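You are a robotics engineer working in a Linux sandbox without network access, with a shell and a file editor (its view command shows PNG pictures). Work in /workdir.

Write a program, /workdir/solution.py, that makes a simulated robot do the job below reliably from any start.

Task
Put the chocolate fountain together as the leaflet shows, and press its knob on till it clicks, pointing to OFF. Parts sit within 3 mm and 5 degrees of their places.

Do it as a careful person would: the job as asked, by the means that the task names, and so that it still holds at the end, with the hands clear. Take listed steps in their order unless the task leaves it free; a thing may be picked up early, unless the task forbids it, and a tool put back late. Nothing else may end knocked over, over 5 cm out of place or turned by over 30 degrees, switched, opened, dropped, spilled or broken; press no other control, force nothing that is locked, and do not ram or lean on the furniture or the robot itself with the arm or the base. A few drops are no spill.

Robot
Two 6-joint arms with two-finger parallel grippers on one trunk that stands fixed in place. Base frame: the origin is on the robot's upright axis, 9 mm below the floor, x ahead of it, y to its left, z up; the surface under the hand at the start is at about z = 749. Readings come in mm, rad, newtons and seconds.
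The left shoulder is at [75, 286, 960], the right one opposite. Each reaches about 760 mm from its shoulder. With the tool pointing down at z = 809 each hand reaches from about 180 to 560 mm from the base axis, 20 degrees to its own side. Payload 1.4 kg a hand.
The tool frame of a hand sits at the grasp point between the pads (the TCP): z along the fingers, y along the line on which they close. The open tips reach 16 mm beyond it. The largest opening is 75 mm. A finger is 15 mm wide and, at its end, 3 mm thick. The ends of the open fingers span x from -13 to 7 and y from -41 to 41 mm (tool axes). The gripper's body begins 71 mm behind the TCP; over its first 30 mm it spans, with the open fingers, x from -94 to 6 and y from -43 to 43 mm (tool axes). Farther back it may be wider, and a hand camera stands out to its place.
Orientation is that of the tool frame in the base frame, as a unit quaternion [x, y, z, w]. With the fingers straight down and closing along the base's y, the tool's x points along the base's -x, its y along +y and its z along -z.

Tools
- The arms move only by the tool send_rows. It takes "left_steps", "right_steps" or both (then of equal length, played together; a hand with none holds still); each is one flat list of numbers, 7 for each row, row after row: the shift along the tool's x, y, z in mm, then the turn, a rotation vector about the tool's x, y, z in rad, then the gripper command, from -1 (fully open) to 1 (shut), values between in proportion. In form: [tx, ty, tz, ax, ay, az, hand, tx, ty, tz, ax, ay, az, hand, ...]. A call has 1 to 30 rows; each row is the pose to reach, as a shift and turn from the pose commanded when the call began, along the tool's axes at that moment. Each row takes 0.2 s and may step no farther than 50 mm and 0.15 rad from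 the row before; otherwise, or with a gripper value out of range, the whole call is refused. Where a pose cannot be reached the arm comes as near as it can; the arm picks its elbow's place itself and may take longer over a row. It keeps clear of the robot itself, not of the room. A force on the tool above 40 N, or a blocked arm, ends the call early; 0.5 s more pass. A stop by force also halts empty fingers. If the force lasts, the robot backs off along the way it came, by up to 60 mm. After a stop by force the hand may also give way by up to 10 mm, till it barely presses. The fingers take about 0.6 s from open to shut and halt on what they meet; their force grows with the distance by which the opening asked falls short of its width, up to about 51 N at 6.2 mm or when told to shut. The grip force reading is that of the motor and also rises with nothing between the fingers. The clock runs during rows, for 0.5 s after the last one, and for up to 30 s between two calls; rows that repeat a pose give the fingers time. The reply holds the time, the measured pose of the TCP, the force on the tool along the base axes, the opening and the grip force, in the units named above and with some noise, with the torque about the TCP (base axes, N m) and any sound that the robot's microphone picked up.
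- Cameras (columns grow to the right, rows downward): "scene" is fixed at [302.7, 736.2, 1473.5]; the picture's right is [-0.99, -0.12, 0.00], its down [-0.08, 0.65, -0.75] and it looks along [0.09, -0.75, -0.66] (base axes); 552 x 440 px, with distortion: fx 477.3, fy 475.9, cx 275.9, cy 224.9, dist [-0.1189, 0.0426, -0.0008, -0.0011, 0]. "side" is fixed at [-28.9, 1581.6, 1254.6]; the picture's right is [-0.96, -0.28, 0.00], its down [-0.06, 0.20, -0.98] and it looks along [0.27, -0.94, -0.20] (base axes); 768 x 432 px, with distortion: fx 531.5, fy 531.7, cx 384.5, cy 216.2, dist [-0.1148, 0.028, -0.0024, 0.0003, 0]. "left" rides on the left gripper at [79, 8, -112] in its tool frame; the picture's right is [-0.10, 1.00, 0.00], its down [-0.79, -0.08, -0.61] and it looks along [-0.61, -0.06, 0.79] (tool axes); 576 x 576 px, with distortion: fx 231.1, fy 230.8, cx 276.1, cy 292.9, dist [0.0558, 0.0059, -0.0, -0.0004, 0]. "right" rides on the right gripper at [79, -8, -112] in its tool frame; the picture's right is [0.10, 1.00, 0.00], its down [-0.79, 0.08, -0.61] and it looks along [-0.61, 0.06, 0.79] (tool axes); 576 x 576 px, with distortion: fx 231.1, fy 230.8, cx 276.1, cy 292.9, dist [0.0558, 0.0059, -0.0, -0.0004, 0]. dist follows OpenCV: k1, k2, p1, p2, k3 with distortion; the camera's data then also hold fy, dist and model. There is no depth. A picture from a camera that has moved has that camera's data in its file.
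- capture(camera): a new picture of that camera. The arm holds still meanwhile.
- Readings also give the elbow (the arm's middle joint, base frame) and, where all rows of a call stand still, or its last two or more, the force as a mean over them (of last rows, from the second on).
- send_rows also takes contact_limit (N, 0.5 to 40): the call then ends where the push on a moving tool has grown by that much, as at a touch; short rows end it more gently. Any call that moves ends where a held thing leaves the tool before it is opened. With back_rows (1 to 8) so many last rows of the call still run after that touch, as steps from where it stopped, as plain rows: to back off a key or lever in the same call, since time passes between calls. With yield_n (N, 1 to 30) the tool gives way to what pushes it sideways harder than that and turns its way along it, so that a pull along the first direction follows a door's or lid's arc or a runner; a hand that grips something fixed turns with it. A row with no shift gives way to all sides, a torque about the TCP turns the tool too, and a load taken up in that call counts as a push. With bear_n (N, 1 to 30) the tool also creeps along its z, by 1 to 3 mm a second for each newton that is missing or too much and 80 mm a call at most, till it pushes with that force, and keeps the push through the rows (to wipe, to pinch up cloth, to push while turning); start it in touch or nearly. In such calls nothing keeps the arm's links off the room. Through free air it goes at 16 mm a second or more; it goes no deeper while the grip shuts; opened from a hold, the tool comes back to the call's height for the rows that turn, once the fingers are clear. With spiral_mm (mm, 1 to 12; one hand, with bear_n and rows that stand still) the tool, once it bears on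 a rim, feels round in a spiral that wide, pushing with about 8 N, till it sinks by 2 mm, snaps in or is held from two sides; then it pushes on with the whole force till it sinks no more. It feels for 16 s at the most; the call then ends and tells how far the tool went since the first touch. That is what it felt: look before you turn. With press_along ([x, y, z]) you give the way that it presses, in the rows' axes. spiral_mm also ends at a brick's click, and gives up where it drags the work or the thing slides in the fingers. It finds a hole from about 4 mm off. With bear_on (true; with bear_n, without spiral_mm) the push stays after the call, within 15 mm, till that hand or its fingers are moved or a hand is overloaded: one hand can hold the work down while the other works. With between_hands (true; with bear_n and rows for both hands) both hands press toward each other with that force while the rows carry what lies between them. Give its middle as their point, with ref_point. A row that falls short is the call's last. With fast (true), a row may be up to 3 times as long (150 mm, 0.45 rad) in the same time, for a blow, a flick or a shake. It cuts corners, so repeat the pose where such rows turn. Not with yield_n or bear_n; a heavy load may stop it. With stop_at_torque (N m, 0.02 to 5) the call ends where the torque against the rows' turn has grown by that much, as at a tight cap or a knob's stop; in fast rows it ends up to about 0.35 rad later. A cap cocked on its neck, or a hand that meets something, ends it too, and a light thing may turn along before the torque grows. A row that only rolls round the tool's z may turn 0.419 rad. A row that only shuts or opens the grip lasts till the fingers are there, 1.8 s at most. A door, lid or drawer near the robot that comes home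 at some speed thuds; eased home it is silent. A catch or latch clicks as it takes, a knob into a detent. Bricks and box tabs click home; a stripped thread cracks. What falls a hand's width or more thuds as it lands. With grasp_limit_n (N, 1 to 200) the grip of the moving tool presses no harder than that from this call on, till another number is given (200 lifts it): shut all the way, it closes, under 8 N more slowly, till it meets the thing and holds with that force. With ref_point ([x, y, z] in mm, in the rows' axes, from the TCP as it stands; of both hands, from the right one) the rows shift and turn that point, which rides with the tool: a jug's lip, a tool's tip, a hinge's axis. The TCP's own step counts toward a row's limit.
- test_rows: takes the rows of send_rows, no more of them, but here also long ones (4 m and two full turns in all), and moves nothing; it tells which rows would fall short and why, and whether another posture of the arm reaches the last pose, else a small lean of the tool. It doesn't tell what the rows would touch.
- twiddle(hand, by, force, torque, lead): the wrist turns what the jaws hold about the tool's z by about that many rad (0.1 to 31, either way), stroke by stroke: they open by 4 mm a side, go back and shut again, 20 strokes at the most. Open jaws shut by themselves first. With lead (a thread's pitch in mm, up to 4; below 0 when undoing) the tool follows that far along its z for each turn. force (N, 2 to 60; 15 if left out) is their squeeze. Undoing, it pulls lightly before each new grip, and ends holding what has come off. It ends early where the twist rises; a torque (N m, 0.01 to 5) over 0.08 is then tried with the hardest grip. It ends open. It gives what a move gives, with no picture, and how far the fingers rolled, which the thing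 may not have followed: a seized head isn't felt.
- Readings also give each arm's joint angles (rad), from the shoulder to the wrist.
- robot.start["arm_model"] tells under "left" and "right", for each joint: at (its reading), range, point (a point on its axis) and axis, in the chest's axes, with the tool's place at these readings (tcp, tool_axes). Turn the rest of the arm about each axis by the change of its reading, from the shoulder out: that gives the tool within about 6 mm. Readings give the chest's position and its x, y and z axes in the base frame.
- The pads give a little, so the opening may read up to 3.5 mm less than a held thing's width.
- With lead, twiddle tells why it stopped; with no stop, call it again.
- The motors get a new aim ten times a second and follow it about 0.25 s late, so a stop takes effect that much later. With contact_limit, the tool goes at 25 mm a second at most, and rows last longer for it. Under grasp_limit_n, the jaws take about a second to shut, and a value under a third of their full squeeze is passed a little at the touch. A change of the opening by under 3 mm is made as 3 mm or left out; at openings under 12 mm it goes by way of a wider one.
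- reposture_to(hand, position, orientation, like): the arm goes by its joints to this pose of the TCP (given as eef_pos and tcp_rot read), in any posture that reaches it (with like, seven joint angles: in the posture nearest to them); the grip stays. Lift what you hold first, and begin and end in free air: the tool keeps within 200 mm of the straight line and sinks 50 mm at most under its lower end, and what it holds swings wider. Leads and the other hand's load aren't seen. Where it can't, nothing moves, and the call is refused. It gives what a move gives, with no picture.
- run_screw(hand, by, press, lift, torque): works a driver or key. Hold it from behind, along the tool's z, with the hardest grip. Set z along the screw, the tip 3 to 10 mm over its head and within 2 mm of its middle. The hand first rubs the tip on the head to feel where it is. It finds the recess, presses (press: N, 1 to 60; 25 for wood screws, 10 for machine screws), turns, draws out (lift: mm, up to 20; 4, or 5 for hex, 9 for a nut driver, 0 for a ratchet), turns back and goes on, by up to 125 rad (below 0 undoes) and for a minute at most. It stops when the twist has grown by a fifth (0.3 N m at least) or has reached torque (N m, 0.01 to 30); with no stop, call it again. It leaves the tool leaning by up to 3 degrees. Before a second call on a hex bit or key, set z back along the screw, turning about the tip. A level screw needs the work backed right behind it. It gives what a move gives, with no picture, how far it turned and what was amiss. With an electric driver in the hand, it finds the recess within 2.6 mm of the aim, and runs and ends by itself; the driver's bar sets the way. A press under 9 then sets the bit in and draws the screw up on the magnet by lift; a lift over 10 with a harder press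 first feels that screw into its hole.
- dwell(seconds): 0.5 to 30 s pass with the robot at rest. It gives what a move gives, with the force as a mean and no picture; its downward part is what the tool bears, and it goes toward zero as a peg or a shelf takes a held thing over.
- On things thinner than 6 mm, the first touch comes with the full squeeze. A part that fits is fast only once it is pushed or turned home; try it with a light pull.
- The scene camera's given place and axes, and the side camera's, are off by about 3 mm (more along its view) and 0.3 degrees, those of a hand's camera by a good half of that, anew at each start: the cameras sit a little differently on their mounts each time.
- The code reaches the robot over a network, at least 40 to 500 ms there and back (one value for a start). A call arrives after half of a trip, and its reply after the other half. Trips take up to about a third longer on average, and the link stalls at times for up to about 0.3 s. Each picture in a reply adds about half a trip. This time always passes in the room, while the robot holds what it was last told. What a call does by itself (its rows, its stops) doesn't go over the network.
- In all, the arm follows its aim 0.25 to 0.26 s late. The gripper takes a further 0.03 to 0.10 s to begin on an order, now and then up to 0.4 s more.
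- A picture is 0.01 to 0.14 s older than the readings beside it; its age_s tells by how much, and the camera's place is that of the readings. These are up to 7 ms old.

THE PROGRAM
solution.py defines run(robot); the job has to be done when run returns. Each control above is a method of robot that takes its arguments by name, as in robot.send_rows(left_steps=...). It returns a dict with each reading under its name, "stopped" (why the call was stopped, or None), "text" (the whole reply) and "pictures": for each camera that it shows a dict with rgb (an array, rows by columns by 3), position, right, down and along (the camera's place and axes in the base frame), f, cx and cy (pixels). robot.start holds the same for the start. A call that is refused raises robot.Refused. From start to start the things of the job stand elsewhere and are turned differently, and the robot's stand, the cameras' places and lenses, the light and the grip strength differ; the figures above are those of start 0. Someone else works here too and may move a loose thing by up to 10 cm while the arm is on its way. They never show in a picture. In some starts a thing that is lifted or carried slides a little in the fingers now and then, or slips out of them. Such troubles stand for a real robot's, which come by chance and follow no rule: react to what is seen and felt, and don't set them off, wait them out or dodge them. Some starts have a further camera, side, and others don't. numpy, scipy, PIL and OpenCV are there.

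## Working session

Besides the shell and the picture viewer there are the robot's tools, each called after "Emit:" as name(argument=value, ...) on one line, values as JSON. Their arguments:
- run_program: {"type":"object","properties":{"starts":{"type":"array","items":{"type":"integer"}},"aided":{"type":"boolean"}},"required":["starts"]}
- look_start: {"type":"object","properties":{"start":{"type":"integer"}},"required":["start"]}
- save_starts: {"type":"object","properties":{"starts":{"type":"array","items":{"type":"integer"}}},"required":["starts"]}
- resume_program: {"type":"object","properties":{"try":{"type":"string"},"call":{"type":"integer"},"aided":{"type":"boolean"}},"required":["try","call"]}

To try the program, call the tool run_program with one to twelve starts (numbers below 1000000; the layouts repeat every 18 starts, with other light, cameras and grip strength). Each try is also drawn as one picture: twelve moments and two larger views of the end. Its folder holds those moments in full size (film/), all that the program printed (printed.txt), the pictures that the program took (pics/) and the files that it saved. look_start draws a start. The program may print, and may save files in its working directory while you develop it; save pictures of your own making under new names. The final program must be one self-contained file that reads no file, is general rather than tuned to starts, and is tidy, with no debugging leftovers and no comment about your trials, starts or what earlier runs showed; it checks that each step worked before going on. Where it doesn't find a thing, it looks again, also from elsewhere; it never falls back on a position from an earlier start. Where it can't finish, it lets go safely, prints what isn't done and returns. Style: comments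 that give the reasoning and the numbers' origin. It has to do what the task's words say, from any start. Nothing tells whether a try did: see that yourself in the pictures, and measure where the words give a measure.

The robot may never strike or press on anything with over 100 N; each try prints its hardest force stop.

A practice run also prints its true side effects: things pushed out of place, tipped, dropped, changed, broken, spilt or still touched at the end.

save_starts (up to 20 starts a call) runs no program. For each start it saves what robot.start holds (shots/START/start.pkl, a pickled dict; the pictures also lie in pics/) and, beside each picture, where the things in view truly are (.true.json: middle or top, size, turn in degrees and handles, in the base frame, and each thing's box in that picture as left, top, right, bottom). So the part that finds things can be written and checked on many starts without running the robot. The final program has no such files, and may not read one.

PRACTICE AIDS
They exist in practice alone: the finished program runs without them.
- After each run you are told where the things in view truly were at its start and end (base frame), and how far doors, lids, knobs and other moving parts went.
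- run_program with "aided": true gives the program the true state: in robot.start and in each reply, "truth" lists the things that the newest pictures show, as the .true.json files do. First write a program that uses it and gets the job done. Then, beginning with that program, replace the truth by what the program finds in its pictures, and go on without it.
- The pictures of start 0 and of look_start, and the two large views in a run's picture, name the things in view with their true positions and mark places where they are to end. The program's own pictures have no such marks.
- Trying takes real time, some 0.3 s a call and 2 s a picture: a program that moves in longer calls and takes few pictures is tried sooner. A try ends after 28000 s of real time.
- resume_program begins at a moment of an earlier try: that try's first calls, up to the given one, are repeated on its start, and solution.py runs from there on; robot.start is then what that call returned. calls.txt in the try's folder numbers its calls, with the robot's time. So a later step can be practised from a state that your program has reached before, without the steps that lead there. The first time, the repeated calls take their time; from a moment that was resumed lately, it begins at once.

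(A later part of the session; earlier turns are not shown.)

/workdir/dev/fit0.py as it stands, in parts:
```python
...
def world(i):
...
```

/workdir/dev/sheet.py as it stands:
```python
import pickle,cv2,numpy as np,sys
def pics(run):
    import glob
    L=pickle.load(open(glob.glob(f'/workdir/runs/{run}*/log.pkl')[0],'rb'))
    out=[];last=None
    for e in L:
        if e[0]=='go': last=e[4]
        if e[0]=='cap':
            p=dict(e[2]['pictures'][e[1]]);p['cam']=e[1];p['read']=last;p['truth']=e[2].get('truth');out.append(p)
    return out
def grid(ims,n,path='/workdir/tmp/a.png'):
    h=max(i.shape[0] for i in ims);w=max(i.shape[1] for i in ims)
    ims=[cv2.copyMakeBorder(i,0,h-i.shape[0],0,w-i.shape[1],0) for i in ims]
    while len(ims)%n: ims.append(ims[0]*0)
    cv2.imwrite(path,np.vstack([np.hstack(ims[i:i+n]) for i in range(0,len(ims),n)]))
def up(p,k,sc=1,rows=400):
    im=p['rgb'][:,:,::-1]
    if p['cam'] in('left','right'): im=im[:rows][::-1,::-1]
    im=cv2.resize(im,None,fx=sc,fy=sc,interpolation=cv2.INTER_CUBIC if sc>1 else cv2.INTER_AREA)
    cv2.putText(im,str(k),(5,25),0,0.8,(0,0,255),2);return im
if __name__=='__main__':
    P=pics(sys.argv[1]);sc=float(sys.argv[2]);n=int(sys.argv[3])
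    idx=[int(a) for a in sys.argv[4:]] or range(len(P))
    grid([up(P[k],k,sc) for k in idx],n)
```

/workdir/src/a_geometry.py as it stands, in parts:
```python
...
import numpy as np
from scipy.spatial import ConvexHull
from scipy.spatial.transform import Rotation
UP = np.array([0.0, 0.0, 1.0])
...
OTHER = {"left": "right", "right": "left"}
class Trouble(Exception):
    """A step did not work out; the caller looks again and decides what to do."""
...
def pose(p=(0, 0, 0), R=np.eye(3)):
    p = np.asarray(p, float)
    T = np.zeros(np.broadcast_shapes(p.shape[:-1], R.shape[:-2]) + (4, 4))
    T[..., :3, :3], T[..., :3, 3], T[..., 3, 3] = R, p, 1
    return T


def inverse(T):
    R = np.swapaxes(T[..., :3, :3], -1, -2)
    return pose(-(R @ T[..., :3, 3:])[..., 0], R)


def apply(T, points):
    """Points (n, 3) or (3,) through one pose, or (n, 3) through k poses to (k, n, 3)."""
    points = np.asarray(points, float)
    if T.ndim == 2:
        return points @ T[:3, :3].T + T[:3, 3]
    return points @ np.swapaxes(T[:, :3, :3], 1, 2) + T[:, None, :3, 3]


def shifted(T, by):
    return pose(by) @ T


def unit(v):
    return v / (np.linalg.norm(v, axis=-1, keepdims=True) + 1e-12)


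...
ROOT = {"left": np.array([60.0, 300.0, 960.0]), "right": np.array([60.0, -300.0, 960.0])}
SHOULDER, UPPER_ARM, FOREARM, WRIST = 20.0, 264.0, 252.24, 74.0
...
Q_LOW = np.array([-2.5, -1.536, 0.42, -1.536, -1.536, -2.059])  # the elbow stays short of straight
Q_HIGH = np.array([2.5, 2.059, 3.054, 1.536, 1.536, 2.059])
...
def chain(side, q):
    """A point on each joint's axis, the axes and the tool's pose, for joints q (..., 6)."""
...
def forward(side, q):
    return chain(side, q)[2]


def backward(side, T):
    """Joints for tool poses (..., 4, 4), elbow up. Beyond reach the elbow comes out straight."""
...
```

View /workdir/tmp/a.png

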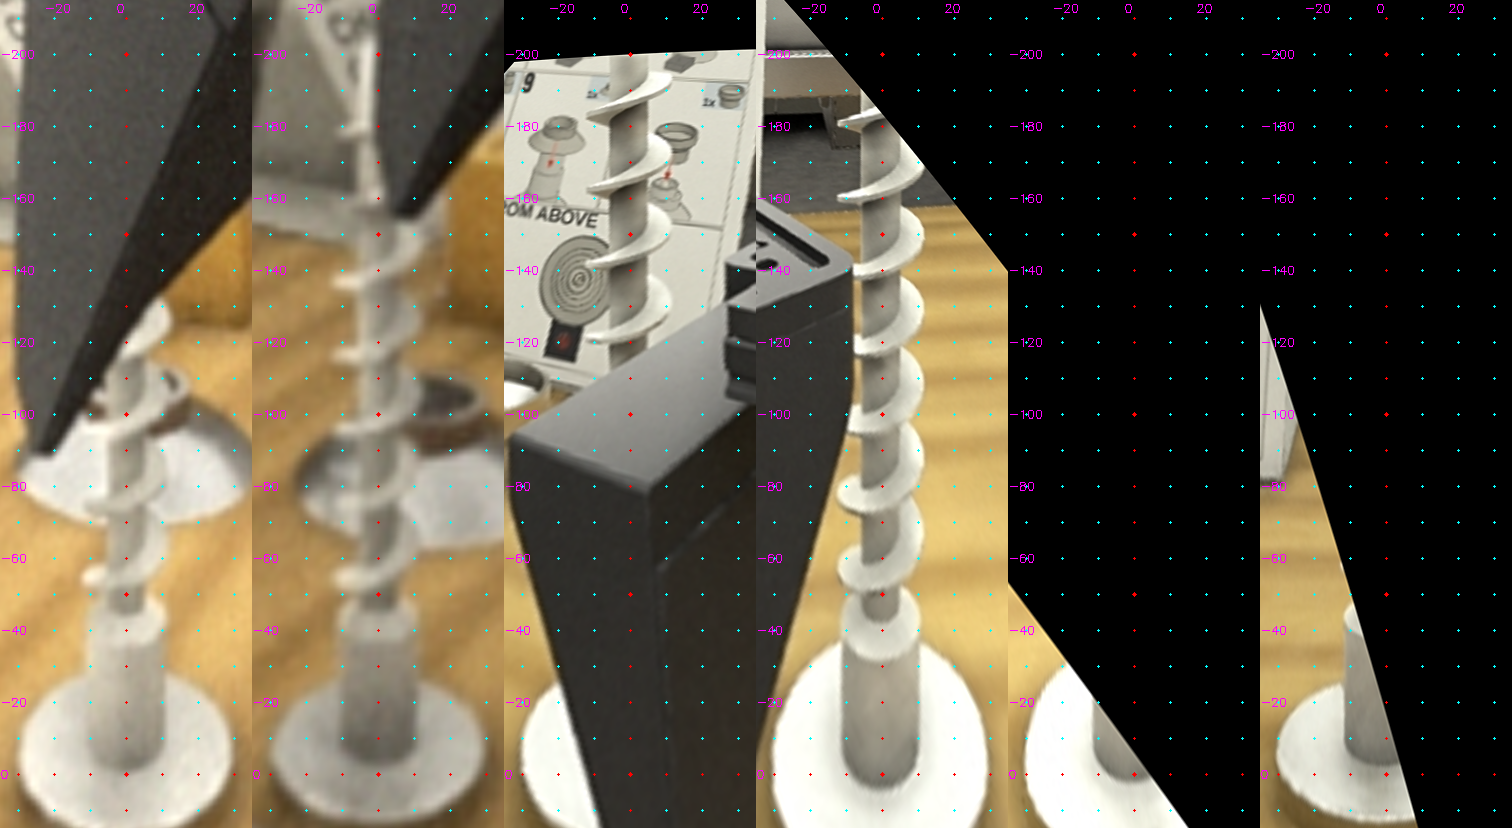

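```bash
cd /workdir
cat > src/b_parts.py <<'EOF'
# ---------------------------------------------------------------- the parts and the hand

class Shape:
    """A part in its own frame: origin in the middle of its foot, z up its axis.

    outline: (radius, height, shows as a ring) along its section; blocks: (low, high) corners of
    what is not round; bulk: the section to keep clear of, where that is not the outline.
    """

    CELL, BORDER = 0.5, 64.0

    def __init__(self, outline, kg=0.0, blocks=(), bulk=None):
        self.outline = np.array(outline, float)
        self.blocks = [np.array(b, float) for b in blocks]
        self.bulk = np.array(bulk or outline, float)[:, :2]
        self.kg = kg
        self.radius = self.bulk[:, 0].max()
        self.height = max([self.bulk[:, 1].max()] + [b[1, 2] for b in self.blocks])
        self.span = max([self.radius] + [np.hypot(*np.abs(b[:, :2]).max(0)) for b in self.blocks])
        free = np.ones((int((self.height + 2 * self.BORDER) / self.CELL),
                        int((self.radius + self.BORDER) / self.CELL)), np.uint8)
        cv2.fillPoly(free, [np.round((self.bulk + [0, self.BORDER]) / self.CELL).astype(np.int32)], 0)
        self.field = self.CELL * (cv2.distanceTransform(free, cv2.DIST_L2, 5)
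                                  - cv2.distanceTransform(1 - free, cv2.DIST_L2, 5))
        skin = []
        for a, b in zip(self.bulk, np.roll(self.bulk, -1, 0)):
            for r, z in np.linspace(a, b, int(np.linalg.norm(b - a) / 22) + 1, endpoint=False):
                around = np.linspace(0, 2 * np.pi, int(r / 3) + 4, endpoint=False)
                skin += [(r * np.cos(t), r * np.sin(t), z) for t in around]
        self.skin = np.array(skin)

    def distance(self, X):
        """From points in the part's frame to its surface; it tops out at BORDER."""
        rows = np.clip((X[:, 2] + self.BORDER) / self.CELL + 0.5, 0, self.field.shape[0] - 1).astype(int)
        cols = np.clip(np.hypot(X[:, 0], X[:, 1]) / self.CELL + 0.5, 0, self.field.shape[1] - 1).astype(int)
        return np.min([self.field[rows, cols]] + [box_distance(X, *b) for b in self.blocks], 0)


def box_distance(X, low, high):
    d = np.maximum(low - X, X - high)
    return np.linalg.norm(np.maximum(d, 0), axis=-1) + np.minimum(d.max(-1), 0)


def tube(h, kg):
    return Shape([(17.5, 0, 0), (21, 0, 1), (21, h - 30, 1), (17, h - 30, 1), (17, h - 1.5, 1), (15.5, h, 0),
                  (13.4, h, 1), (13.4, 18, 0), (17.5, 18, 0)], kg)


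def tier(r, h, kg):
    return Shape([(r, 0, 1), (23, h - 13, 1), (23, h, 1), (17.4, h, 1), (17.4, h - 13, 0), (r - 4, 0, 0)], kg)


# Sizes in mm, from fitting these outlines to close pictures taken from many sides.
SHAPES = {
    "base": Shape([(0, 0, 0), (80, 0, 0), (74, 68, 0), (70, 75, 0), (17, 75, 1), (17, 95.5, 1), (15.5, 97, 0),
                   (4, 97, 0), (4, 129, 1), (0, 129, 0)], blocks=[((70, -36, 0), (160, 36, 30))]),
    "shaft": Shape([(0, 0, 0), (8, 0, 0), (8, 2, 1), (3, 2, 0), (3, 10, 0), (0, 10, 0)]),
    "peg": Shape([(0, 0, 0), (30, 0, 0), (30, 9, 1), (4, 10, 0), (4, 36, 0), (0, 36, 0)]),
    "basin": Shape([(17.5, 0, 1), (75, 0, 0), (93, 20, 1), (93, 40, 1), (89.5, 40, 1), (89.5, 21, 0), (74, 4, 0),
                    (17.5, 4, 1)], 0.2),
    "auger": Shape([(0, 0, 0), (10.5, 0, 1), (10.5, 35, 1), (5, 35, 0), (5, 192, 0), (0, 192, 0)], 0.03,
                   bulk=[(0, 0), (10.5, 0), (10.5, 35), (12, 37), (12, 188), (5, 192), (0, 192)]),
    "long tube": tube(100, 0.08),
    "large tier": tier(66, 36, 0.08),
    "medium tube": tube(76, 0.06),
    "medium tier": tier(53, 32, 0.06),
    "short tube": tube(60, 0.05),
    "small tier": tier(40, 28, 0.04),
    "crown": Shape([(17.5, 0, 0), (21, 0, 1), (21, 18, 0), (28, 24, 1), (28, 36, 1), (24.8, 36, 1), (24.8, 25, 0),
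                    (13.4, 20, 0), (13.4, 15, 0), (17.5, 15, 0)], 0.04),
    "knob": Shape([(0, 0, 0), (16, 0, 1), (16, 8, 1), (0, 8, 0)], 0.01, blocks=[((-15, -7, 8), (15, 7, 24))]),
}
SHAFT_ON_BASE = pose((124, 0, 30))  # the base's x axis points along its panel


def hand_balls(gap):
    """The hand as balls (x, y, z, radius) in the tool frame, as seen by the other hand's camera."""
    balls = []
    for z in (16, 11, 6, -1, -8, -15, -25, -35, -47, -60):
        back = np.interp(-z, [-16, -6, 15, 35, 50], [-3, -13, -35, -60, -92])
        thick = np.interp(-z, [-16, -6, 15, 35, 69], [3, 4, 8, 15, 25]) / 2
        for x in np.linspace(7.5 - thick, back + thick, int((7.5 - back) / 14) + 2):
            balls += [(x, s * (gap / 2 + thick), min(z, 14.5), thick) for s in (-1, 1)]
    balls += [(x, y, -77, 11) for x in np.linspace(-82, -4, 5) for y in np.linspace(-33, 33, 5)]  # rack plate
    balls += [(-44, 0, z, 30) for z in (-110, -130, -150, -175)] + [(-85, 0, -100, 16)]  # motors
    balls += [(x, 0, -124, 10) for x in (0, 20, 40, 60)] + [(89.5, y, -122.5, 14.5) for y in (-12, 0, 12)]  # camera
    return np.array(balls, float)


def link_balls(points, axes):
    """Upper arm, forearm and wrist as balls, for k postures: centres (k, n, 3) and radii."""
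    shoulder, elbow, wrist, hand = (points[:, i] for i in (1, 2, 3, 4))
    centres = [shoulder + t * (elbow - shoulder) for t in (0.4, 0.6, 0.8, 1)]
    centres += [elbow + t * (wrist - elbow) for t in (0.2, 0.4, 0.6, 0.8, 1)]
    centres += [hand - 62 * axes[:, 4], (hand + wrist) / 2 - 40 * axes[:, 4]]
    return np.stack(centres, 1), np.array([45, 45, 45, 55, 70, 62, 52, 45, 42, 35, 35], float)


EOF
cat > src/f_plan.py <<'EOF'
# ---------------------------------------------------------------- keeping clear

class Room:
    """How near one arm, with what it holds, comes to everything else."""

    TRUNK = [((-80, -400, 0), (160, 400, 850)), ((-70, -35, 850), (0, 35, 2000))]  # its plate and its mast
    PACE = np.array([450.0, 450.0, 350.0, 220.0, 170.0, 120.0])  # about the mm that the hand goes per rad

    def __init__(self, world, side, gap=75.0, load=None, without=(), moved=None):
        """load: (name, its pose in the tool frame); moved: poses that replace the believed ones."""
        self.world, self.side = world, side
        self.balls = hand_balls(gap)
        self.bare = len(self.balls)
        if load:
            skin = apply(load[1], SHAPES[load[0]].skin)
            self.balls = np.vstack([self.balls, np.c_[skin, np.zeros(len(skin))]])
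        poses = {**world.poses(), **(moved or {})}
        self.things = [(SHAPES[name], T) for name, T in poses.items()
                       if name not in without and not (load and name == load[0])]
        other = OTHER[side]
        points, axes, T = world.links(other, world.arms[other].q[None])
        centres, radii = link_balls(points, axes)
        rough = np.array([(-10, 0, -15, 55), (-45, 0, -70, 75), (-44, 0, -150, 50), (60, 0, -122, 50)], float)
        self.other = np.vstack([centres[0], apply(T[0], rough[:, :3])]), np.r_[radii, rough[:, 3]]
        self.fence = world.fence()

    def clearance(self, q):
        """Millimetres of free room (60 at most) for each of the postures q (k, 6)."""
        if len(q) > 400:
            return np.concatenate([self.clearance(q[i:i + 400]) for i in range(0, len(q), 400)])
        points, axes, T = self.world.links(self.side, q)
        centres, radii = link_balls(points, axes)
        X = np.concatenate([apply(T, self.balls[:, :3]), centres], 1).reshape(-1, 3)
        radii = np.r_[self.balls[:, 3], radii]
        above = X[:, 2] - self.world.table
        d = np.min([above] + [box_distance(X, *np.array(box)) for box in self.TRUNK], 0)
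        # The leaflet and other people's things stand round the parts: stay over 300 mm out there.
        inside = -(X[:, :2] @ self.fence[:, :2].T + self.fence[:, 2]).max(1)
        d = np.minimum(d, np.maximum(inside, above - 300))
        for shape, at in self.things:
            near = np.nonzero(np.abs(X - apply(at, UP * shape.height / 2)).max(1)
                              < np.hypot(shape.span, shape.height / 2) + 90)[0]
            local = apply(inverse(at), X[near])
            beyond = box_distance(local, np.array([-shape.span] * 2 + [0]), np.array([shape.span] * 2 + [shape.height]))
            d[near] = np.minimum(d[near], np.maximum(shape.distance(local), beyond))
        centres, others = self.other
        apart = (X * X).sum(1)[:, None] - 2 * X @ centres.T + (centres * centres).sum(1)
        d = np.minimum(d, (np.sqrt(np.maximum(apart, 0)) - others).min(1))
        return np.minimum((d.reshape(len(q), -1) - radii).min(1), 60)

    def line(self, a, b, step):
        n = int(np.linalg.norm((b - a) * self.PACE) / step) + 1
        return a + np.linspace(0, 1, n + 1)[1:, None] * (b - a)

    def route(self, start, goal):
        """A short way through joint space with 30 mm to spare, or less near its ends where it must."""
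        ends = np.array([start, goal])
        spare = self.clearance(ends)

        def free(q):
            away = np.linalg.norm((q[:, None] - ends) * self.PACE, axis=2)
            return self.clearance(q) >= np.minimum(30, (0.8 * spare - 2 + 0.1 * away).min(1))

        nodes, tested = ends, {}
        rng = np.random.default_rng(0)
        for spread in (0, 60, 120, 200, 300):
            if spread:
                raised = np.array([backward(self.side, shifted(forward(self.side, q), rise * UP))
                                   for q in ends for rise in (30, 60, 100, 160, 240)])
                share = np.clip(rng.uniform(-0.3, 1.3, (120, 1)), 0, 1)
                scattered = start + share * (goal - start) + (rng.normal(size=(120, 6)) * 0.7
                                                              - [0, 0.7, 0.2, 0, 0, 0]) * spread / self.PACE
                fresh = np.vstack([raised, scattered]) if spread == 60 else scattered
                fresh = np.clip(fresh, Q_LOW + 0.06, Q_HIGH - 0.06)
                fresh = fresh[unfolded(self.side, fresh)]
                nodes = np.vstack([nodes, fresh[free(fresh)][:45]])
            cost = np.linalg.norm((nodes[:, None] - nodes) * self.PACE, axis=2) + 30
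            for _ in range(250):
                for (i, j), ok in tested.items():
                    cost[i, j] = cost[j, i] = cost[i, j] * ok
                before = dijkstra(cost, indices=0, return_predecessors=True)[1]
                if before[1] < 0:
                    break
                way = [1]
                while way[0]:
                    way.insert(0, before[way[0]])
                for edge in zip(way, way[1:]):
                    if edge not in tested:
                        q = self.line(*nodes[list(edge)], 14)
                        tested[edge] = free(q).all() and unfolded(self.side, q).all()
                    if not tested[edge]:
                        break
                else:
                    return nodes[way]
        raise Trouble(f"there is no free way for the {self.side} arm")


def unfolded(side, q):
    """True where the hand and its camera stay well off the arm's own pedestal and upper arm."""
    points, _, T = chain(side, q)
    X = apply(T, np.array([(0, 0, 0), (90, 0, -122), (-44, 0, -100)], float))
    shoulder, along = points[:, 1:2], unit(points[:, 2:3] - points[:, 1:2])
    off_arm = X - shoulder - along * np.clip(((X - shoulder) * along).sum(2, keepdims=True), 0, UPPER_ARM)
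    off_pedestal = np.maximum(X - ROOT[side], [-np.inf, -np.inf, 0])
    return np.minimum(np.linalg.norm(off_arm, axis=2), np.linalg.norm(off_pedestal, axis=2) - 15).min(1) > 75


EOF
sed -i 's/^from scipy.spatial import ConvexHull/from scipy.sparse.csgraph import dijkstra\nfrom scipy.spatial import ConvexHull/' src/a_geometry.py
cat > tmp/leaf.py <<'EOF'
import json,glob,numpy as np
from scipy.spatial import ConvexHull
for i in range(18):
    th={};others=[]
    for f in glob.glob(f'shots/{i}/pics/*.true.json')+glob.glob(f'shots/{i+18}/pics/*.true.json'):
        for t in json.load(open(f))['things']:
            if ('fountain' in t['name'] or 'tube' in t['name'] or 'peg' in t['name']) and 'leaflet' not in t['name']: th[t['name']]=t
            else: others.append(t)
    P=[(0,400),(0,-400)]
    for n,t in th.items():
        c=np.array(t['centre'][:2]);y=np.radians(t['yaw']);R=np.array([[np.cos(y),-np.sin(y)],[np.sin(y),np.cos(y)]])
        if 'base' in n: P+=[c+R@(np.array([0,40])+80*np.array([np.cos(a),np.sin(a)])) for a in np.arange(16)*np.pi/8]+[c+R@[36,-120],c+R@[-36,-120]]
        else: P+=[c+t['size'][0]/2*np.array([np.cos(a),np.sin(a)]) for a in np.arange(16)*np.pi/8]
    E=ConvexHull(P).equations;out={}
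    for t in others:
        if 'size' in t:
            c=np.array(t['centre'][:2]);y=np.radians(t['yaw']);R=np.array([[np.cos(y),-np.sin(y)],[np.sin(y),np.cos(y)]])
            X=np.array([c+R@[a*t['size'][0]/2,b*t['size'][1]/2] for a in np.linspace(-1,1,30) for b in np.linspace(-1,1,9)])
        else: X=np.array(t['corners'])[:,:2]
        d=(X@E[:,:2].T+E[:,2]).max(1).min();out[t['name']]=min(out.get(t['name'],1e9),round(d))
    b=th['fountain base'];lf=[t for t in others if 'leaflet' in t['name']]
    print(i,b['yaw'],lf[0]['yaw'] if lf else None,sorted([(v,k) for k,v in out.items()])[:5])
EOF
python3 tmp/leaf.py
```

```text
0 -95.0 None [(70, 'green plug'), (80, 'green lead')]
1 -99.0 None [(71, 'green lead'), (79, 'green plug'), (173, 'orange lead'), (185, 'orange plug')]
2 99.0 None []
3 -78.0 None [(47, 'green lead'), (96, 'green plug')]
4 -95.0 None [(64, 'green plug'), (76, 'green lead'), (183, 'orange lead')]
5 92.0 None [(61, 'green plug'), (67, 'green lead'), (173, 'orange lead')]
6 -56.0 -52.0 [(47, 'fountain leaflet'), (48, 'green lead'), (100, 'green plug'), (155, 'orange lead')]
7 -41.0 None [(-22, 'green lead')]
8 -106.0 None [(63, 'green plug'), (70, 'green lead')]
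9 103.0 None []
10 -93.0 None [(80, 'green lead'), (93, 'green plug'), (188, 'orange lead'), (200, 'orange plug')]
11 -105.0 None [(-6, 'green lead'), (76, 'green plug'), (101, 'orange lead'), (130, 'orange plug')]
12 -98.0 None [(69, 'green lead'), (88, 'green plug')]
13 79.0 None []
14 -86.0 None []
15 -82.0 None [(100, 'green lead')]
16 89.0 None [(64, 'green plug'), (70, 'green lead')]
17 -79.0 None [(97, 'green lead'), (124, 'green plug'), (206, 'orange lead'), (229, 'orange plug')]
```

```bash
cd /workdir && cat > tmp/cmp.py <<'EOF'
import json,glob,numpy as np,os,collections
def th(i):
    d={}
    for f in glob.glob(f'shots/{i}/pics/*.true.json'):
        for t in json.load(open(f))['things']: d[t['name']]=t
    return d
G=collections.defaultdict(list)
for i in sorted(int(x) for x in os.listdir('shots')):
    b=th(i).get('fountain base')
    if b: G[i%18].append(f"{i}:({b['centre'][0]:.0f},{b['centre'][1]:.0f},{b['yaw']:.0f})")
for k in sorted(G): print(' '.join(G[k]))
EOF
python3 tmp/cmp.py; du -sh shots; df -h . | tail -1
```

```text
0:(359,-74,-95) 18:(359,-74,-95)
1:(479,-224,-99) 19:(479,-224,-99)
2:(418,-2,99) 20:(418,-2,99)
3:(370,138,-78) 21:(370,138,-78)
4:(420,-133,-95) 22:(420,-133,-95)
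5:(516,-112,92) 23:(516,-112,92)
6:(428,249,-56) 24:(428,249,-56)
7:(449,13,-86) 25:(514,-77,-41)
8:(452,-126,-106) 26:(452,-126,-106)
9:(539,88,103) 27:(539,88,103)
10:(374,-3,-93) 28:(374,-3,-93)
11:(406,-58,-105) 29:(423,40,-105)
12:(411,-176,-98) 30:(411,-176,-98)
13:(526,-215,79) 31:(526,-215,79)
14:(365,-21,-86) 32:(365,-21,-86)
15:(393,-201,-82) 33:(393,-201,-82)
16:(486,-25,89) 34:(486,-25,89)
17:(467,114,-79) 35:(467,114,-79)
193M	shots
/dev/vda        252G  1.7G   80G   3% /
```

Emit:
save_starts(starts=[36,37,38,39,40,41,42,43,44,45,46,47,48,49,50,51,52,53])

```text
shots/36: start.pkl, pics/000_scene.true.json, pics/000_right.true.json, pics/000_left.true.json, pics/000_side.true.json
shots/37: start.pkl, pics/000_scene.true.json, pics/000_right.true.json, pics/000_left.true.json, pics/000_side.true.json
shots/38: start.pkl, pics/000_scene.true.json, pics/000_right.true.json, pics/000_left.true.json, pics/000_side.true.json
shots/39: start.pkl, pics/000_scene.true.json, pics/000_right.true.json, pics/000_left.true.json, pics/000_side.true.json
shots/40: start.pkl, pics/000_scene.true.json, pics/000_right.true.json, pics/000_left.true.json, pics/000_side.true.json
shots/41: start.pkl, pics/000_scene.true.json, pics/000_right.true.json, pics/000_left.true.json, pics/000_side.true.json
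shots/42: start.pkl, pics/000_scene.true.json, pics/000_right.true.json, pics/000_left.true.json, pics/000_side.true.json
shots/43: start.pkl, pics/000_scene.true.json, pics/000_right.true.json, pics/000_left.true.json, pics/000_side.true.json
shots/44: start.pkl, pics/000_scene.true.json, pics/000_right.true.json, pics/000_left.true.json, pics/000_side.true.json
shots/45: start.pkl, pics/000_scene.true.json, pics/000_right.true.json, pics/000_left.true.json, pics/000_side.true.json
shots/46: start.pkl, pics/000_scene.true.json, pics/000_right.true.json, pics/000_left.true.json, pics/000_side.true.json
shots/47: start.pkl, pics/000_scene.true.json, pics/000_right.true.json, pics/000_left.true.json, pics/000_side.true.json
shots/48: start.pkl, pics/000_scene.true.json, pics/000_right.true.json, pics/000_left.true.json, pics/000_side.true.json
shots/49: start.pkl, pics/000_scene.true.json, pics/000_right.true.json, pics/000_left.true.json, pics/000_side.true.json
shots/50: start.pkl, pics/000_scene.true.json, pics/000_right.true.json, pics/000_left.true.json, pics/000_side.true.json
shots/51: start.pkl, pics/000_scene.true.json, pics/000_right.true.json, pics/000_left.true.json, pics/000_side.true.json
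shots/52: start.pkl, pics/000_scene.true.json, pics/000_right.true.json, pics/000_left.true.json, pics/000_side.true.json
shots/53: start.pkl, pics/000_scene.true.json, pics/000_right.true.json, pics/000_left.true.json, pics/000_side.true.json
```

```bash
cd /workdir && python3 tmp/cmp.py; python3 - <<'EOF'
import cv2,sys
sys.path.insert(0,'dev')
from sheet import grid
grid([cv2.imread(f'shots/{i}/pics/000_scene.png') for i in (7,25,43,11,29,47)],3)
EOF
```

```text
0:(359,-74,-95) 18:(359,-74,-95) 36:(418,21,-95)
1:(479,-224,-99) 19:(479,-224,-99) 37:(479,-224,-99)
2:(418,-2,99) 20:(418,-2,99) 38:(418,-2,99)
3:(370,138,-78) 21:(370,138,-78) 39:(370,138,-78)
4:(420,-133,-95) 22:(420,-133,-95) 40:(420,-133,-95)
5:(516,-112,92) 23:(516,-112,92) 41:(516,-112,92)
6:(428,249,-56) 24:(428,249,-56) 42:(428,249,-56)
7:(449,13,-86) 25:(514,-77,-41) 43:(363,63,-41)
8:(452,-126,-106) 26:(452,-126,-106) 44:(452,-126,-106)
9:(539,88,103) 27:(539,88,103) 45:(539,88,103)
10:(374,-3,-93) 28:(374,-3,-93) 46:(374,-3,-93)
11:(406,-58,-105) 29:(423,40,-105) 47:(406,-58,-105)
12:(411,-176,-98) 30:(411,-176,-98) 48:(411,-176,-98)
13:(526,-215,79) 31:(526,-215,79) 49:(526,-215,79)
14:(365,-21,-86) 32:(365,-21,-86) 50:(406,36,-86)
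15:(393,-201,-82) 33:(393,-201,-82) 51:(393,-201,-82)
16:(486,-25,89) 34:(486,-25,89) 52:(486,-25,89)
17:(467,114,-79) 35:(467,114,-79) 53:(467,114,-79)
```

View /workdir/tmp/a.png

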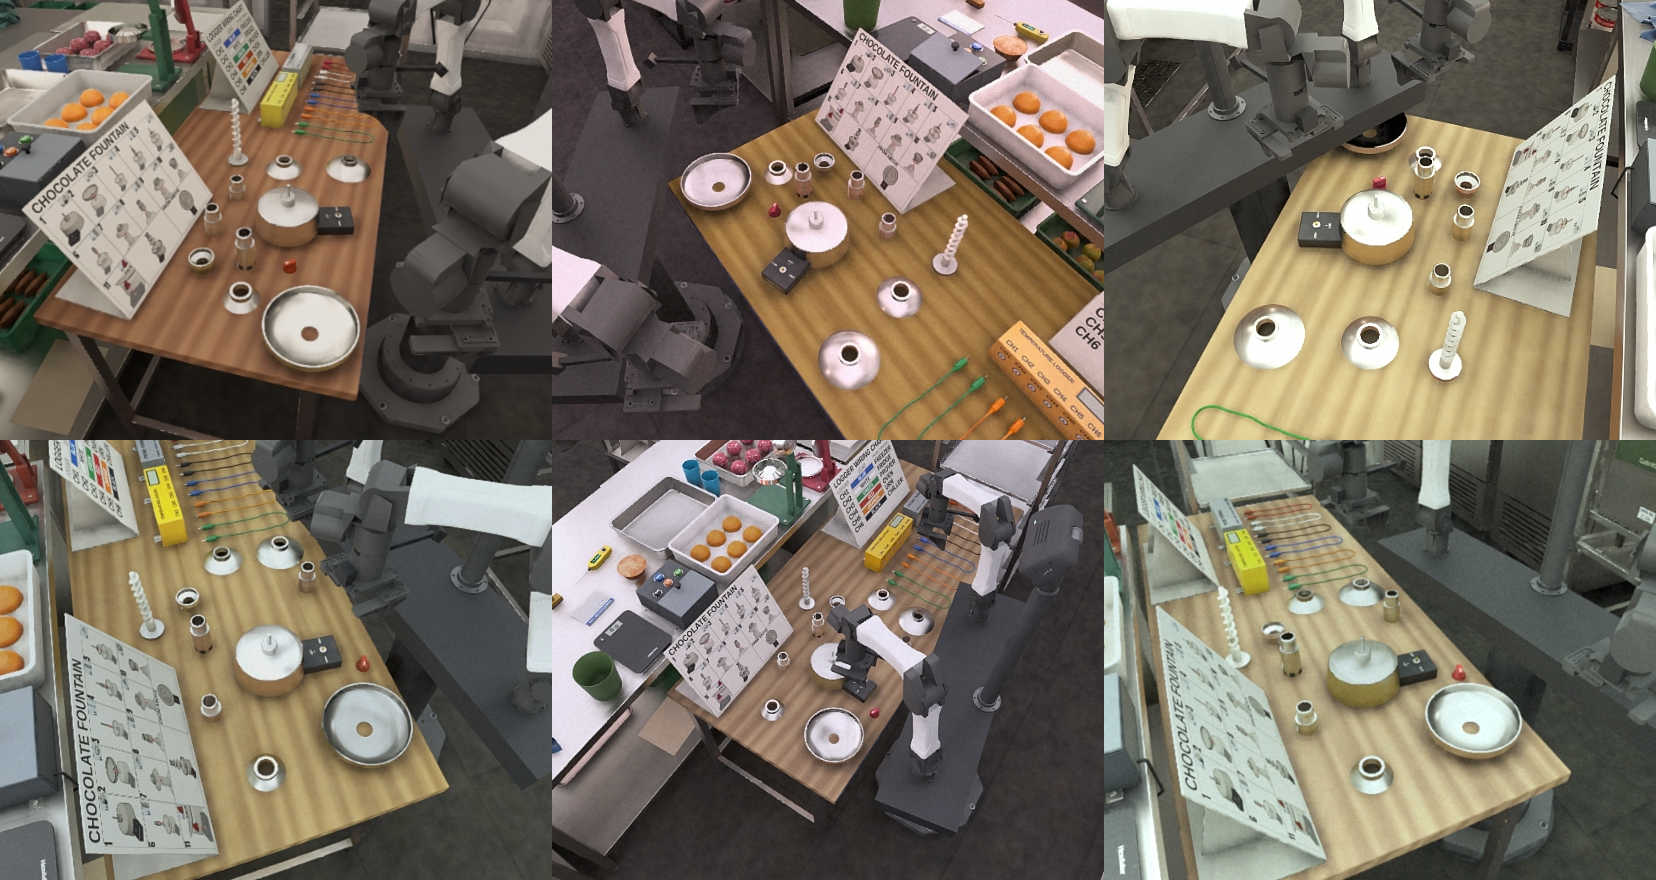

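Emit:
save_starts(starts=[54,55,56,57,58,59,60,61,62,63,64,65,66,67,68,69,70,71,72,73])

```text
shots/54: start.pkl, pics/000_scene.true.json, pics/000_right.true.json, pics/000_left.true.json, pics/000_side.true.json
shots/55: start.pkl, pics/000_scene.true.json, pics/000_right.true.json, pics/000_left.true.json, pics/000_side.true.json
shots/56: start.pkl, pics/000_scene.true.json, pics/000_right.true.json, pics/000_left.true.json, pics/000_side.true.json
shots/57: start.pkl, pics/000_scene.true.json, pics/000_right.true.json, pics/000_left.true.json, pics/000_side.true.json
shots/58: start.pkl, pics/000_scene.true.json, pics/000_right.true.json, pics/000_left.true.json, pics/000_side.true.json
shots/59: start.pkl, pics/000_scene.true.json, pics/000_right.true.json, pics/000_left.true.json, pics/000_side.true.json
shots/60: start.pkl, pics/000_scene.true.json, pics/000_right.true.json, pics/000_left.true.json, pics/000_side.true.json
shots/61: start.pkl, pics/000_scene.true.json, pics/000_right.true.json, pics/000_left.true.json, pics/000_side.true.json
shots/62: start.pkl, pics/000_scene.true.json, pics/000_right.true.json, pics/000_left.true.json, pics/000_side.true.json
shots/63: start.pkl, pics/000_scene.true.json, pics/000_right.true.json, pics/000_left.true.json, pics/000_side.true.json
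shots/64: start.pkl, pics/000_scene.true.json, pics/000_right.true.json, pics/000_left.true.json, pics/000_side.true.json
shots/65: start.pkl, pics/000_scene.true.json, pics/000_right.true.json, pics/000_left.true.json, pics/000_side.true.json
shots/66: start.pkl, pics/000_scene.true.json, pics/000_right.true.json, pics/000_left.true.json, pics/000_side.true.json
shots/67: start.pkl, pics/000_scene.true.json, pics/000_right.true.json, pics/000_left.true.json, pics/000_side.true.json
shots/68: start.pkl, pics/000_scene.true.json, pics/000_right.true.json, pics/000_left.true.json, pics/000_side.true.json
shots/69: start.pkl, pics/000_scene.true.json, pics/000_right.true.json, pics/000_left.true.json, pics/000_side.true.json
shots/70: start.pkl, pics/000_scene.true.json, pics/000_right.true.json, pics/000_left.true.json, pics/000_side.true.json
shots/71: start.pkl, pics/000_scene.true.json, pics/000_right.true.json, pics/000_left.true.json, pics/000_side.true.json
shots/72: start.pkl, pics/000_scene.true.json, pics/000_right.true.json, pics/000_left.true.json, pics/000_side.true.json
shots/73: start.pkl, pics/000_scene.true.json, pics/000_right.true.json, pics/000_left.true.json, pics/000_side.true.json
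```

Emit:
save_starts(starts=[74,75,76,77,78,79,80,81,82,83,84,85,86,87,88,89,90,91,92,93])

```text
shots/74: start.pkl, pics/000_scene.true.json, pics/000_right.true.json, pics/000_left.true.json, pics/000_side.true.json
shots/75: start.pkl, pics/000_scene.true.json, pics/000_right.true.json, pics/000_left.true.json, pics/000_side.true.json
shots/76: start.pkl, pics/000_scene.true.json, pics/000_right.true.json, pics/000_left.true.json, pics/000_side.true.json
shots/77: start.pkl, pics/000_scene.true.json, pics/000_right.true.json, pics/000_left.true.json, pics/000_side.true.json
shots/78: start.pkl, pics/000_scene.true.json, pics/000_right.true.json, pics/000_left.true.json, pics/000_side.true.json
shots/79: start.pkl, pics/000_scene.true.json, pics/000_right.true.json, pics/000_left.true.json, pics/000_side.true.json
shots/80: start.pkl, pics/000_scene.true.json, pics/000_right.true.json, pics/000_left.true.json, pics/000_side.true.json
shots/81: start.pkl, pics/000_scene.true.json, pics/000_right.true.json, pics/000_left.true.json, pics/000_side.true.json
shots/82: start.pkl, pics/000_scene.true.json, pics/000_right.true.json, pics/000_left.true.json, pics/000_side.true.json
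shots/83: start.pkl, pics/000_scene.true.json, pics/000_right.true.json, pics/000_left.true.json, pics/000_side.true.json
shots/84: start.pkl, pics/000_scene.true.json, pics/000_right.true.json, pics/000_left.true.json, pics/000_side.true.json
shots/85: start.pkl, pics/000_scene.true.json, pics/000_right.true.json, pics/000_left.true.json, pics/000_side.true.json
shots/86: start.pkl, pics/000_scene.true.json, pics/000_right.true.json, pics/000_left.true.json, pics/000_side.true.json
shots/87: start.pkl, pics/000_scene.true.json, pics/000_right.true.json, pics/000_left.true.json, pics/000_side.true.json
shots/88: start.pkl, pics/000_scene.true.json, pics/000_right.true.json, pics/000_left.true.json, pics/000_side.true.json
shots/89: start.pkl, pics/000_scene.true.json, pics/000_right.true.json, pics/000_left.true.json, pics/000_side.true.json
shots/90: start.pkl, pics/000_scene.true.json, pics/000_right.true.json, pics/000_left.true.json, pics/000_side.true.json
shots/91: start.pkl, pics/000_scene.true.json, pics/000_right.true.json, pics/000_left.true.json, pics/000_side.true.json
shots/92: start.pkl, pics/000_scene.true.json, pics/000_right.true.json, pics/000_left.true.json, pics/000_side.true.json
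shots/93: start.pkl, pics/000_scene.true.json, pics/000_right.true.json, pics/000_left.true.json, pics/000_side.true.json
```

Emit:
save_starts(starts=[94,95,96,97,98,99,100,101,102,103,104,105,106,107,108,109,110,111,112,113])

```text
shots/94: start.pkl, pics/000_scene.true.json, pics/000_right.true.json, pics/000_left.true.json, pics/000_side.true.json
shots/95: start.pkl, pics/000_scene.true.json, pics/000_right.true.json, pics/000_left.true.json, pics/000_side.true.json
shots/96: start.pkl, pics/000_scene.true.json, pics/000_right.true.json, pics/000_left.true.json, pics/000_side.true.json
shots/97: start.pkl, pics/000_scene.true.json, pics/000_right.true.json, pics/000_left.true.json, pics/000_side.true.json
shots/98: start.pkl, pics/000_scene.true.json, pics/000_right.true.json, pics/000_left.true.json, pics/000_side.true.json
shots/99: start.pkl, pics/000_scene.true.json, pics/000_right.true.json, pics/000_left.true.json, pics/000_side.true.json
shots/100: start.pkl, pics/000_scene.true.json, pics/000_right.true.json, pics/000_left.true.json, pics/000_side.true.json
shots/101: start.pkl, pics/000_scene.true.json, pics/000_right.true.json, pics/000_left.true.json, pics/000_side.true.json
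shots/102: start.pkl, pics/000_scene.true.json, pics/000_right.true.json, pics/000_left.true.json, pics/000_side.true.json
shots/103: start.pkl, pics/000_scene.true.json, pics/000_right.true.json, pics/000_left.true.json, pics/000_side.true.json
shots/104: start.pkl, pics/000_scene.true.json, pics/000_right.true.json, pics/000_left.true.json, pics/000_side.true.json
shots/105: start.pkl, pics/000_scene.true.json, pics/000_right.true.json, pics/000_left.true.json, pics/000_side.true.json
shots/106: start.pkl, pics/000_scene.true.json, pics/000_right.true.json, pics/000_left.true.json, pics/000_side.true.json
shots/107: start.pkl, pics/000_scene.true.json, pics/000_right.true.json, pics/000_left.true.json, pics/000_side.true.json
shots/108: start.pkl, pics/000_scene.true.json, pics/000_right.true.json, pics/000_left.true.json, pics/000_side.true.json
shots/109: start.pkl, pics/000_scene.true.json, pics/000_right.true.json, pics/000_left.true.json, pics/000_side.true.json
shots/110: start.pkl, pics/000_scene.true.json, pics/000_right.true.json, pics/000_left.true.json, pics/000_side.true.json
shots/111: start.pkl, pics/000_scene.true.json, pics/000_right.true.json, pics/000_left.true.json, pics/000_side.true.json
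shots/112: start.pkl, pics/000_scene.true.json, pics/000_right.true.json, pics/000_left.true.json, pics/000_side.true.json
shots/113: start.pkl, pics/000_scene.true.json, pics/000_right.true.json, pics/000_left.true.json, pics/000_side.true.json
```

Emit:
save_starts(starts=[114,115,116,117,118,119,120,121,122,123,124,125,126,127,128,129,130,131,132,133])

```text
shots/114: start.pkl, pics/000_scene.true.json, pics/000_right.true.json, pics/000_left.true.json, pics/000_side.true.json
shots/115: start.pkl, pics/000_scene.true.json, pics/000_right.true.json, pics/000_left.true.json, pics/000_side.true.json
shots/116: start.pkl, pics/000_scene.true.json, pics/000_right.true.json, pics/000_left.true.json, pics/000_side.true.json
shots/117: start.pkl, pics/000_scene.true.json, pics/000_right.true.json, pics/000_left.true.json, pics/000_side.true.json
shots/118: start.pkl, pics/000_scene.true.json, pics/000_right.true.json, pics/000_left.true.json, pics/000_side.true.json
shots/119: start.pkl, pics/000_scene.true.json, pics/000_right.true.json, pics/000_left.true.json, pics/000_side.true.json
shots/120: start.pkl, pics/000_scene.true.json, pics/000_right.true.json, pics/000_left.true.json, pics/000_side.true.json
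shots/121: start.pkl, pics/000_scene.true.json, pics/000_right.true.json, pics/000_left.true.json, pics/000_side.true.json
shots/122: start.pkl, pics/000_scene.true.json, pics/000_right.true.json, pics/000_left.true.json, pics/000_side.true.json
shots/123: start.pkl, pics/000_scene.true.json, pics/000_right.true.json, pics/000_left.true.json, pics/000_side.true.json
shots/124: start.pkl, pics/000_scene.true.json, pics/000_right.true.json, pics/000_left.true.json, pics/000_side.true.json
shots/125: start.pkl, pics/000_scene.true.json, pics/000_right.true.json, pics/000_left.true.json, pics/000_side.true.json
shots/126: start.pkl, pics/000_scene.true.json, pics/000_right.true.json, pics/000_left.true.json, pics/000_side.true.json
shots/127: start.pkl, pics/000_scene.true.json, pics/000_right.true.json, pics/000_left.true.json, pics/000_side.true.json
shots/128: start.pkl, pics/000_scene.true.json, pics/000_right.true.json, pics/000_left.true.json, pics/000_side.true.json
shots/129: start.pkl, pics/000_scene.true.json, pics/000_right.true.json, pics/000_left.true.json, pics/000_side.true.json
shots/130: start.pkl, pics/000_scene.true.json, pics/000_right.true.json, pics/000_left.true.json, pics/000_side.true.json
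shots/131: start.pkl, pics/000_scene.true.json, pics/000_right.true.json, pics/000_left.true.json, pics/000_side.true.json
shots/132: start.pkl, pics/000_scene.true.json, pics/000_right.true.json, pics/000_left.true.json, pics/000_side.true.json
shots/133: start.pkl, pics/000_scene.true.json, pics/000_right.true.json, pics/000_left.true.json, pics/000_side.true.json
```

```bash
cd /workdir && cat > tmp/cmp.py <<'EOF'
import json,glob,numpy as np,os,collections
short={'fountain base':'base','fountain basin':'basin','long column tube':'tL','medium column tube':'tM','short column tube':'tS','large fountain tier':'TL','medium fountain tier':'TM','small fountain tier':'TS','fountain crown':'cr','fountain auger':'aug','fountain knob':'knob'}
def th(i):
    d={}
    for f in glob.glob(f'shots/{i}/pics/*.true.json'):
        for t in json.load(open(f))['things']: d[t['name']]=t
    return d
for i in sorted(int(x) for x in os.listdir('shots')):
    a,b=th(i),th(i%18)
    if np.hypot(*np.subtract(a['fountain base']['centre'],b['fountain base']['centre'])[:2])>3:
        print(i,i%18,a['fountain base']['yaw']-b['fountain base']['yaw'],' '.join(f"{short[n]}({a[n]['centre'][0]:.0f},{a[n]['centre'][1]:.0f})" for n in short if n in a),'maxr',max(round(np.hypot(a[n]['centre'][0]-60,abs(a[n]['centre'][1])-300)) for n in short if n in a))
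    if 'fountain leaflet' in a: 
        l=a['fountain leaflet'];y=np.radians(l['yaw']);n=np.array([-np.sin(y),np.cos(y)]);t=np.array([np.cos(y),np.sin(y)]);c=np.array(l['centre'][:2])
        print('   leaflet',i,l['yaw'],a['fountain base']['yaw'],[(short[k],round((c-a[k]['centre'][:2])@n-96.5-a[k]['size'][0]/2),round((c-a[k]['centre'][:2])@t)) for k in short if k in a and (c-a[k]['centre'][:2])@n<230])
EOF
python3 tmp/cmp.py | awk '/leaflet/{n++; if(n>12) next} {print}'
```

```text
   leaflet 6 -52.0 -56.0 [('tL', 83, -203), ('tS', 47, -35), ('TS', 84, 231), ('cr', 89, 105)]
25 7 45.0 base(514,-77) basin(283,139) tL(513,111) tM(649,98) tS(715,-29) TL(596,-346) TM(723,-207) TS(443,181) cr(570,190) aug(842,-132) knob(435,48) maxr 800
29 11 0.0 base(423,40) basin(358,262) tL(571,-96) tM(264,-142) tS(625,76) TL(262,-289) TM(414,-332) TS(583,245) cr(553,-228) aug(662,-197) knob(271,127) maxr 611
36 0 0.0 base(418,21) basin(420,286) tL(260,14) tM(337,-99) tS(599,52) TL(300,-256) TM(529,-328) TS(600,163) cr(599,-53) aug(473,-168) knob(312,137) maxr 593
   leaflet 42 -52.0 -56.0 [('tL', 83, -203), ('tS', 47, -35), ('TS', 84, 231), ('cr', 89, 105)]
43 7 45.0 base(363,63) basin(131,279) tL(361,250) tM(497,237) tS(563,111) TL(444,-206) TM(571,-67) TS(292,321) cr(418,329) aug(690,7) knob(283,187) maxr 695
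   leaflet 43 -60.0 -41.0 [('tM', 38, -89), ('tS', 44, -231), ('cr', 53, 30), ('aug', -5, -385)]
50 14 0.0 base(406,36) basin(332,265) tL(506,223) tM(386,-128) tS(567,131) TL(386,-275) TM(530,-207) TS(510,342) cr(614,40) aug(629,-150) knob(508,-85) maxr 612
54 0 0.0 base(418,21) basin(420,286) tL(260,14) tM(337,-99) tS(599,52) TL(300,-256) TM(529,-328) TS(600,163) cr(599,-53) aug(473,-168) knob(312,137) maxr 593
56 2 0.0 base(467,8) basin(342,207) tL(541,166) tM(416,-134) tS(649,0) TL(421,-347) TM(576,-209) TS(561,279) cr(633,147) aug(735,-241) knob(343,-177) maxr 678
65 11 0.0 base(481,81) basin(416,303) tL(629,-55) tM(322,-102) tS(683,116) TL(320,-248) TM(472,-291) TS(641,286) cr(611,-187) aug(720,-157) knob(329,168) maxr 675
68 14 0.0 base(406,36) basin(332,265) tL(506,223) tM(386,-128) tS(567,131) TL(386,-275) TM(530,-207) TS(510,342) cr(614,40) aug(629,-150) knob(508,-85) maxr 612
   leaflet 72 -97.0 -95.0 [('tS', 64, -26), ('TM', 55, -412), ('TS', 57, 84), ('cr', 44, -130)]
   leaflet 78 -52.0 -56.0 [('tL', 83, -203), ('tS', 47, -35), ('TS', 84, 231), ('cr', 89, 105)]
79 7 0.0 base(390,-26) basin(379,290) tL(521,107) tM(609,2) tS(566,-134) TL(258,-274) TM(445,-266) TS(522,206) cr(618,123) aug(583,-298) knob(422,118) maxr 625
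82 10 0.0 base(427,44) basin(380,304) tL(567,209) tM(387,-117) tS(594,6) TL(288,-268) TM(499,-268) TS(551,306) cr(594,-110) aug(632,-240) knob(257,41) maxr 610
86 14 0.0 base(406,36) basin(331,265) tL(506,223) tM(386,-128) tS(567,131) TL(386,-275) TM(530,-207) TS(510,342) cr(614,40) aug(629,-150) knob(508,-85) maxr 612
   leaflet 93 -78.0 -78.0 [('tL', 73, -77), ('tM', 90, -254), ('TS', 40, 96), ('cr', -41, -362), ('aug', 70, -365)]
97 7 45.0 base(363,63) basin(131,279) tL(361,250) tM(497,237) tS(563,111) TL(444,-206) TM(571,-68) TS(292,321) cr(418,329) aug(690,7) knob(283,187) maxr 695
110 2 0.0 base(467,8) basin(342,207) tL(541,166) tM(416,-134) tS(649,0) TL(421,-347) TM(576,-209) TS(561,279) cr(633,147) aug(735,-241) knob(343,-177) maxr 678
   leaflet 114 -52.0 -56.0 [('tL', 83, -203), ('tS', 47, -35), ('TS', 84, 231), ('cr', 89, 105)]
115 7 45.0 base(363,63) basin(131,279) tL(361,250) tM(497,237) tS(563,111) TL(444,-206) TM(571,-68) TS(292,321) cr(418,329) aug(690,7) knob(283,187) maxr 695
   leaflet 115 -60.0 -41.0 [('tM', 37, -88), ('tS', 43, -230), ('cr', 53, 31), ('aug', -6, -384)]
126 0 0.0 base(418,21) basin(420,286) tL(260,14) tM(337,-99) tS(599,52) TL(300,-256) TM(529,-328) TS(600,163) cr(599,-53) aug(473,-168) knob(312,137) maxr 593
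   leaflet 132 -52.0 -56.0 [('tL', 83, -203), ('tS', 47, -35), ('TS', 84, 231), ('cr', 89, 105)]
133 7 45.0 base(514,-77) basin(283,139) tL(513,111) tM(649,98) tS(715,-29) TL(596,-346) TM(723,-207) TS(443,181) cr(570,190) aug(842,-132) knob(435,48) maxr 800
```

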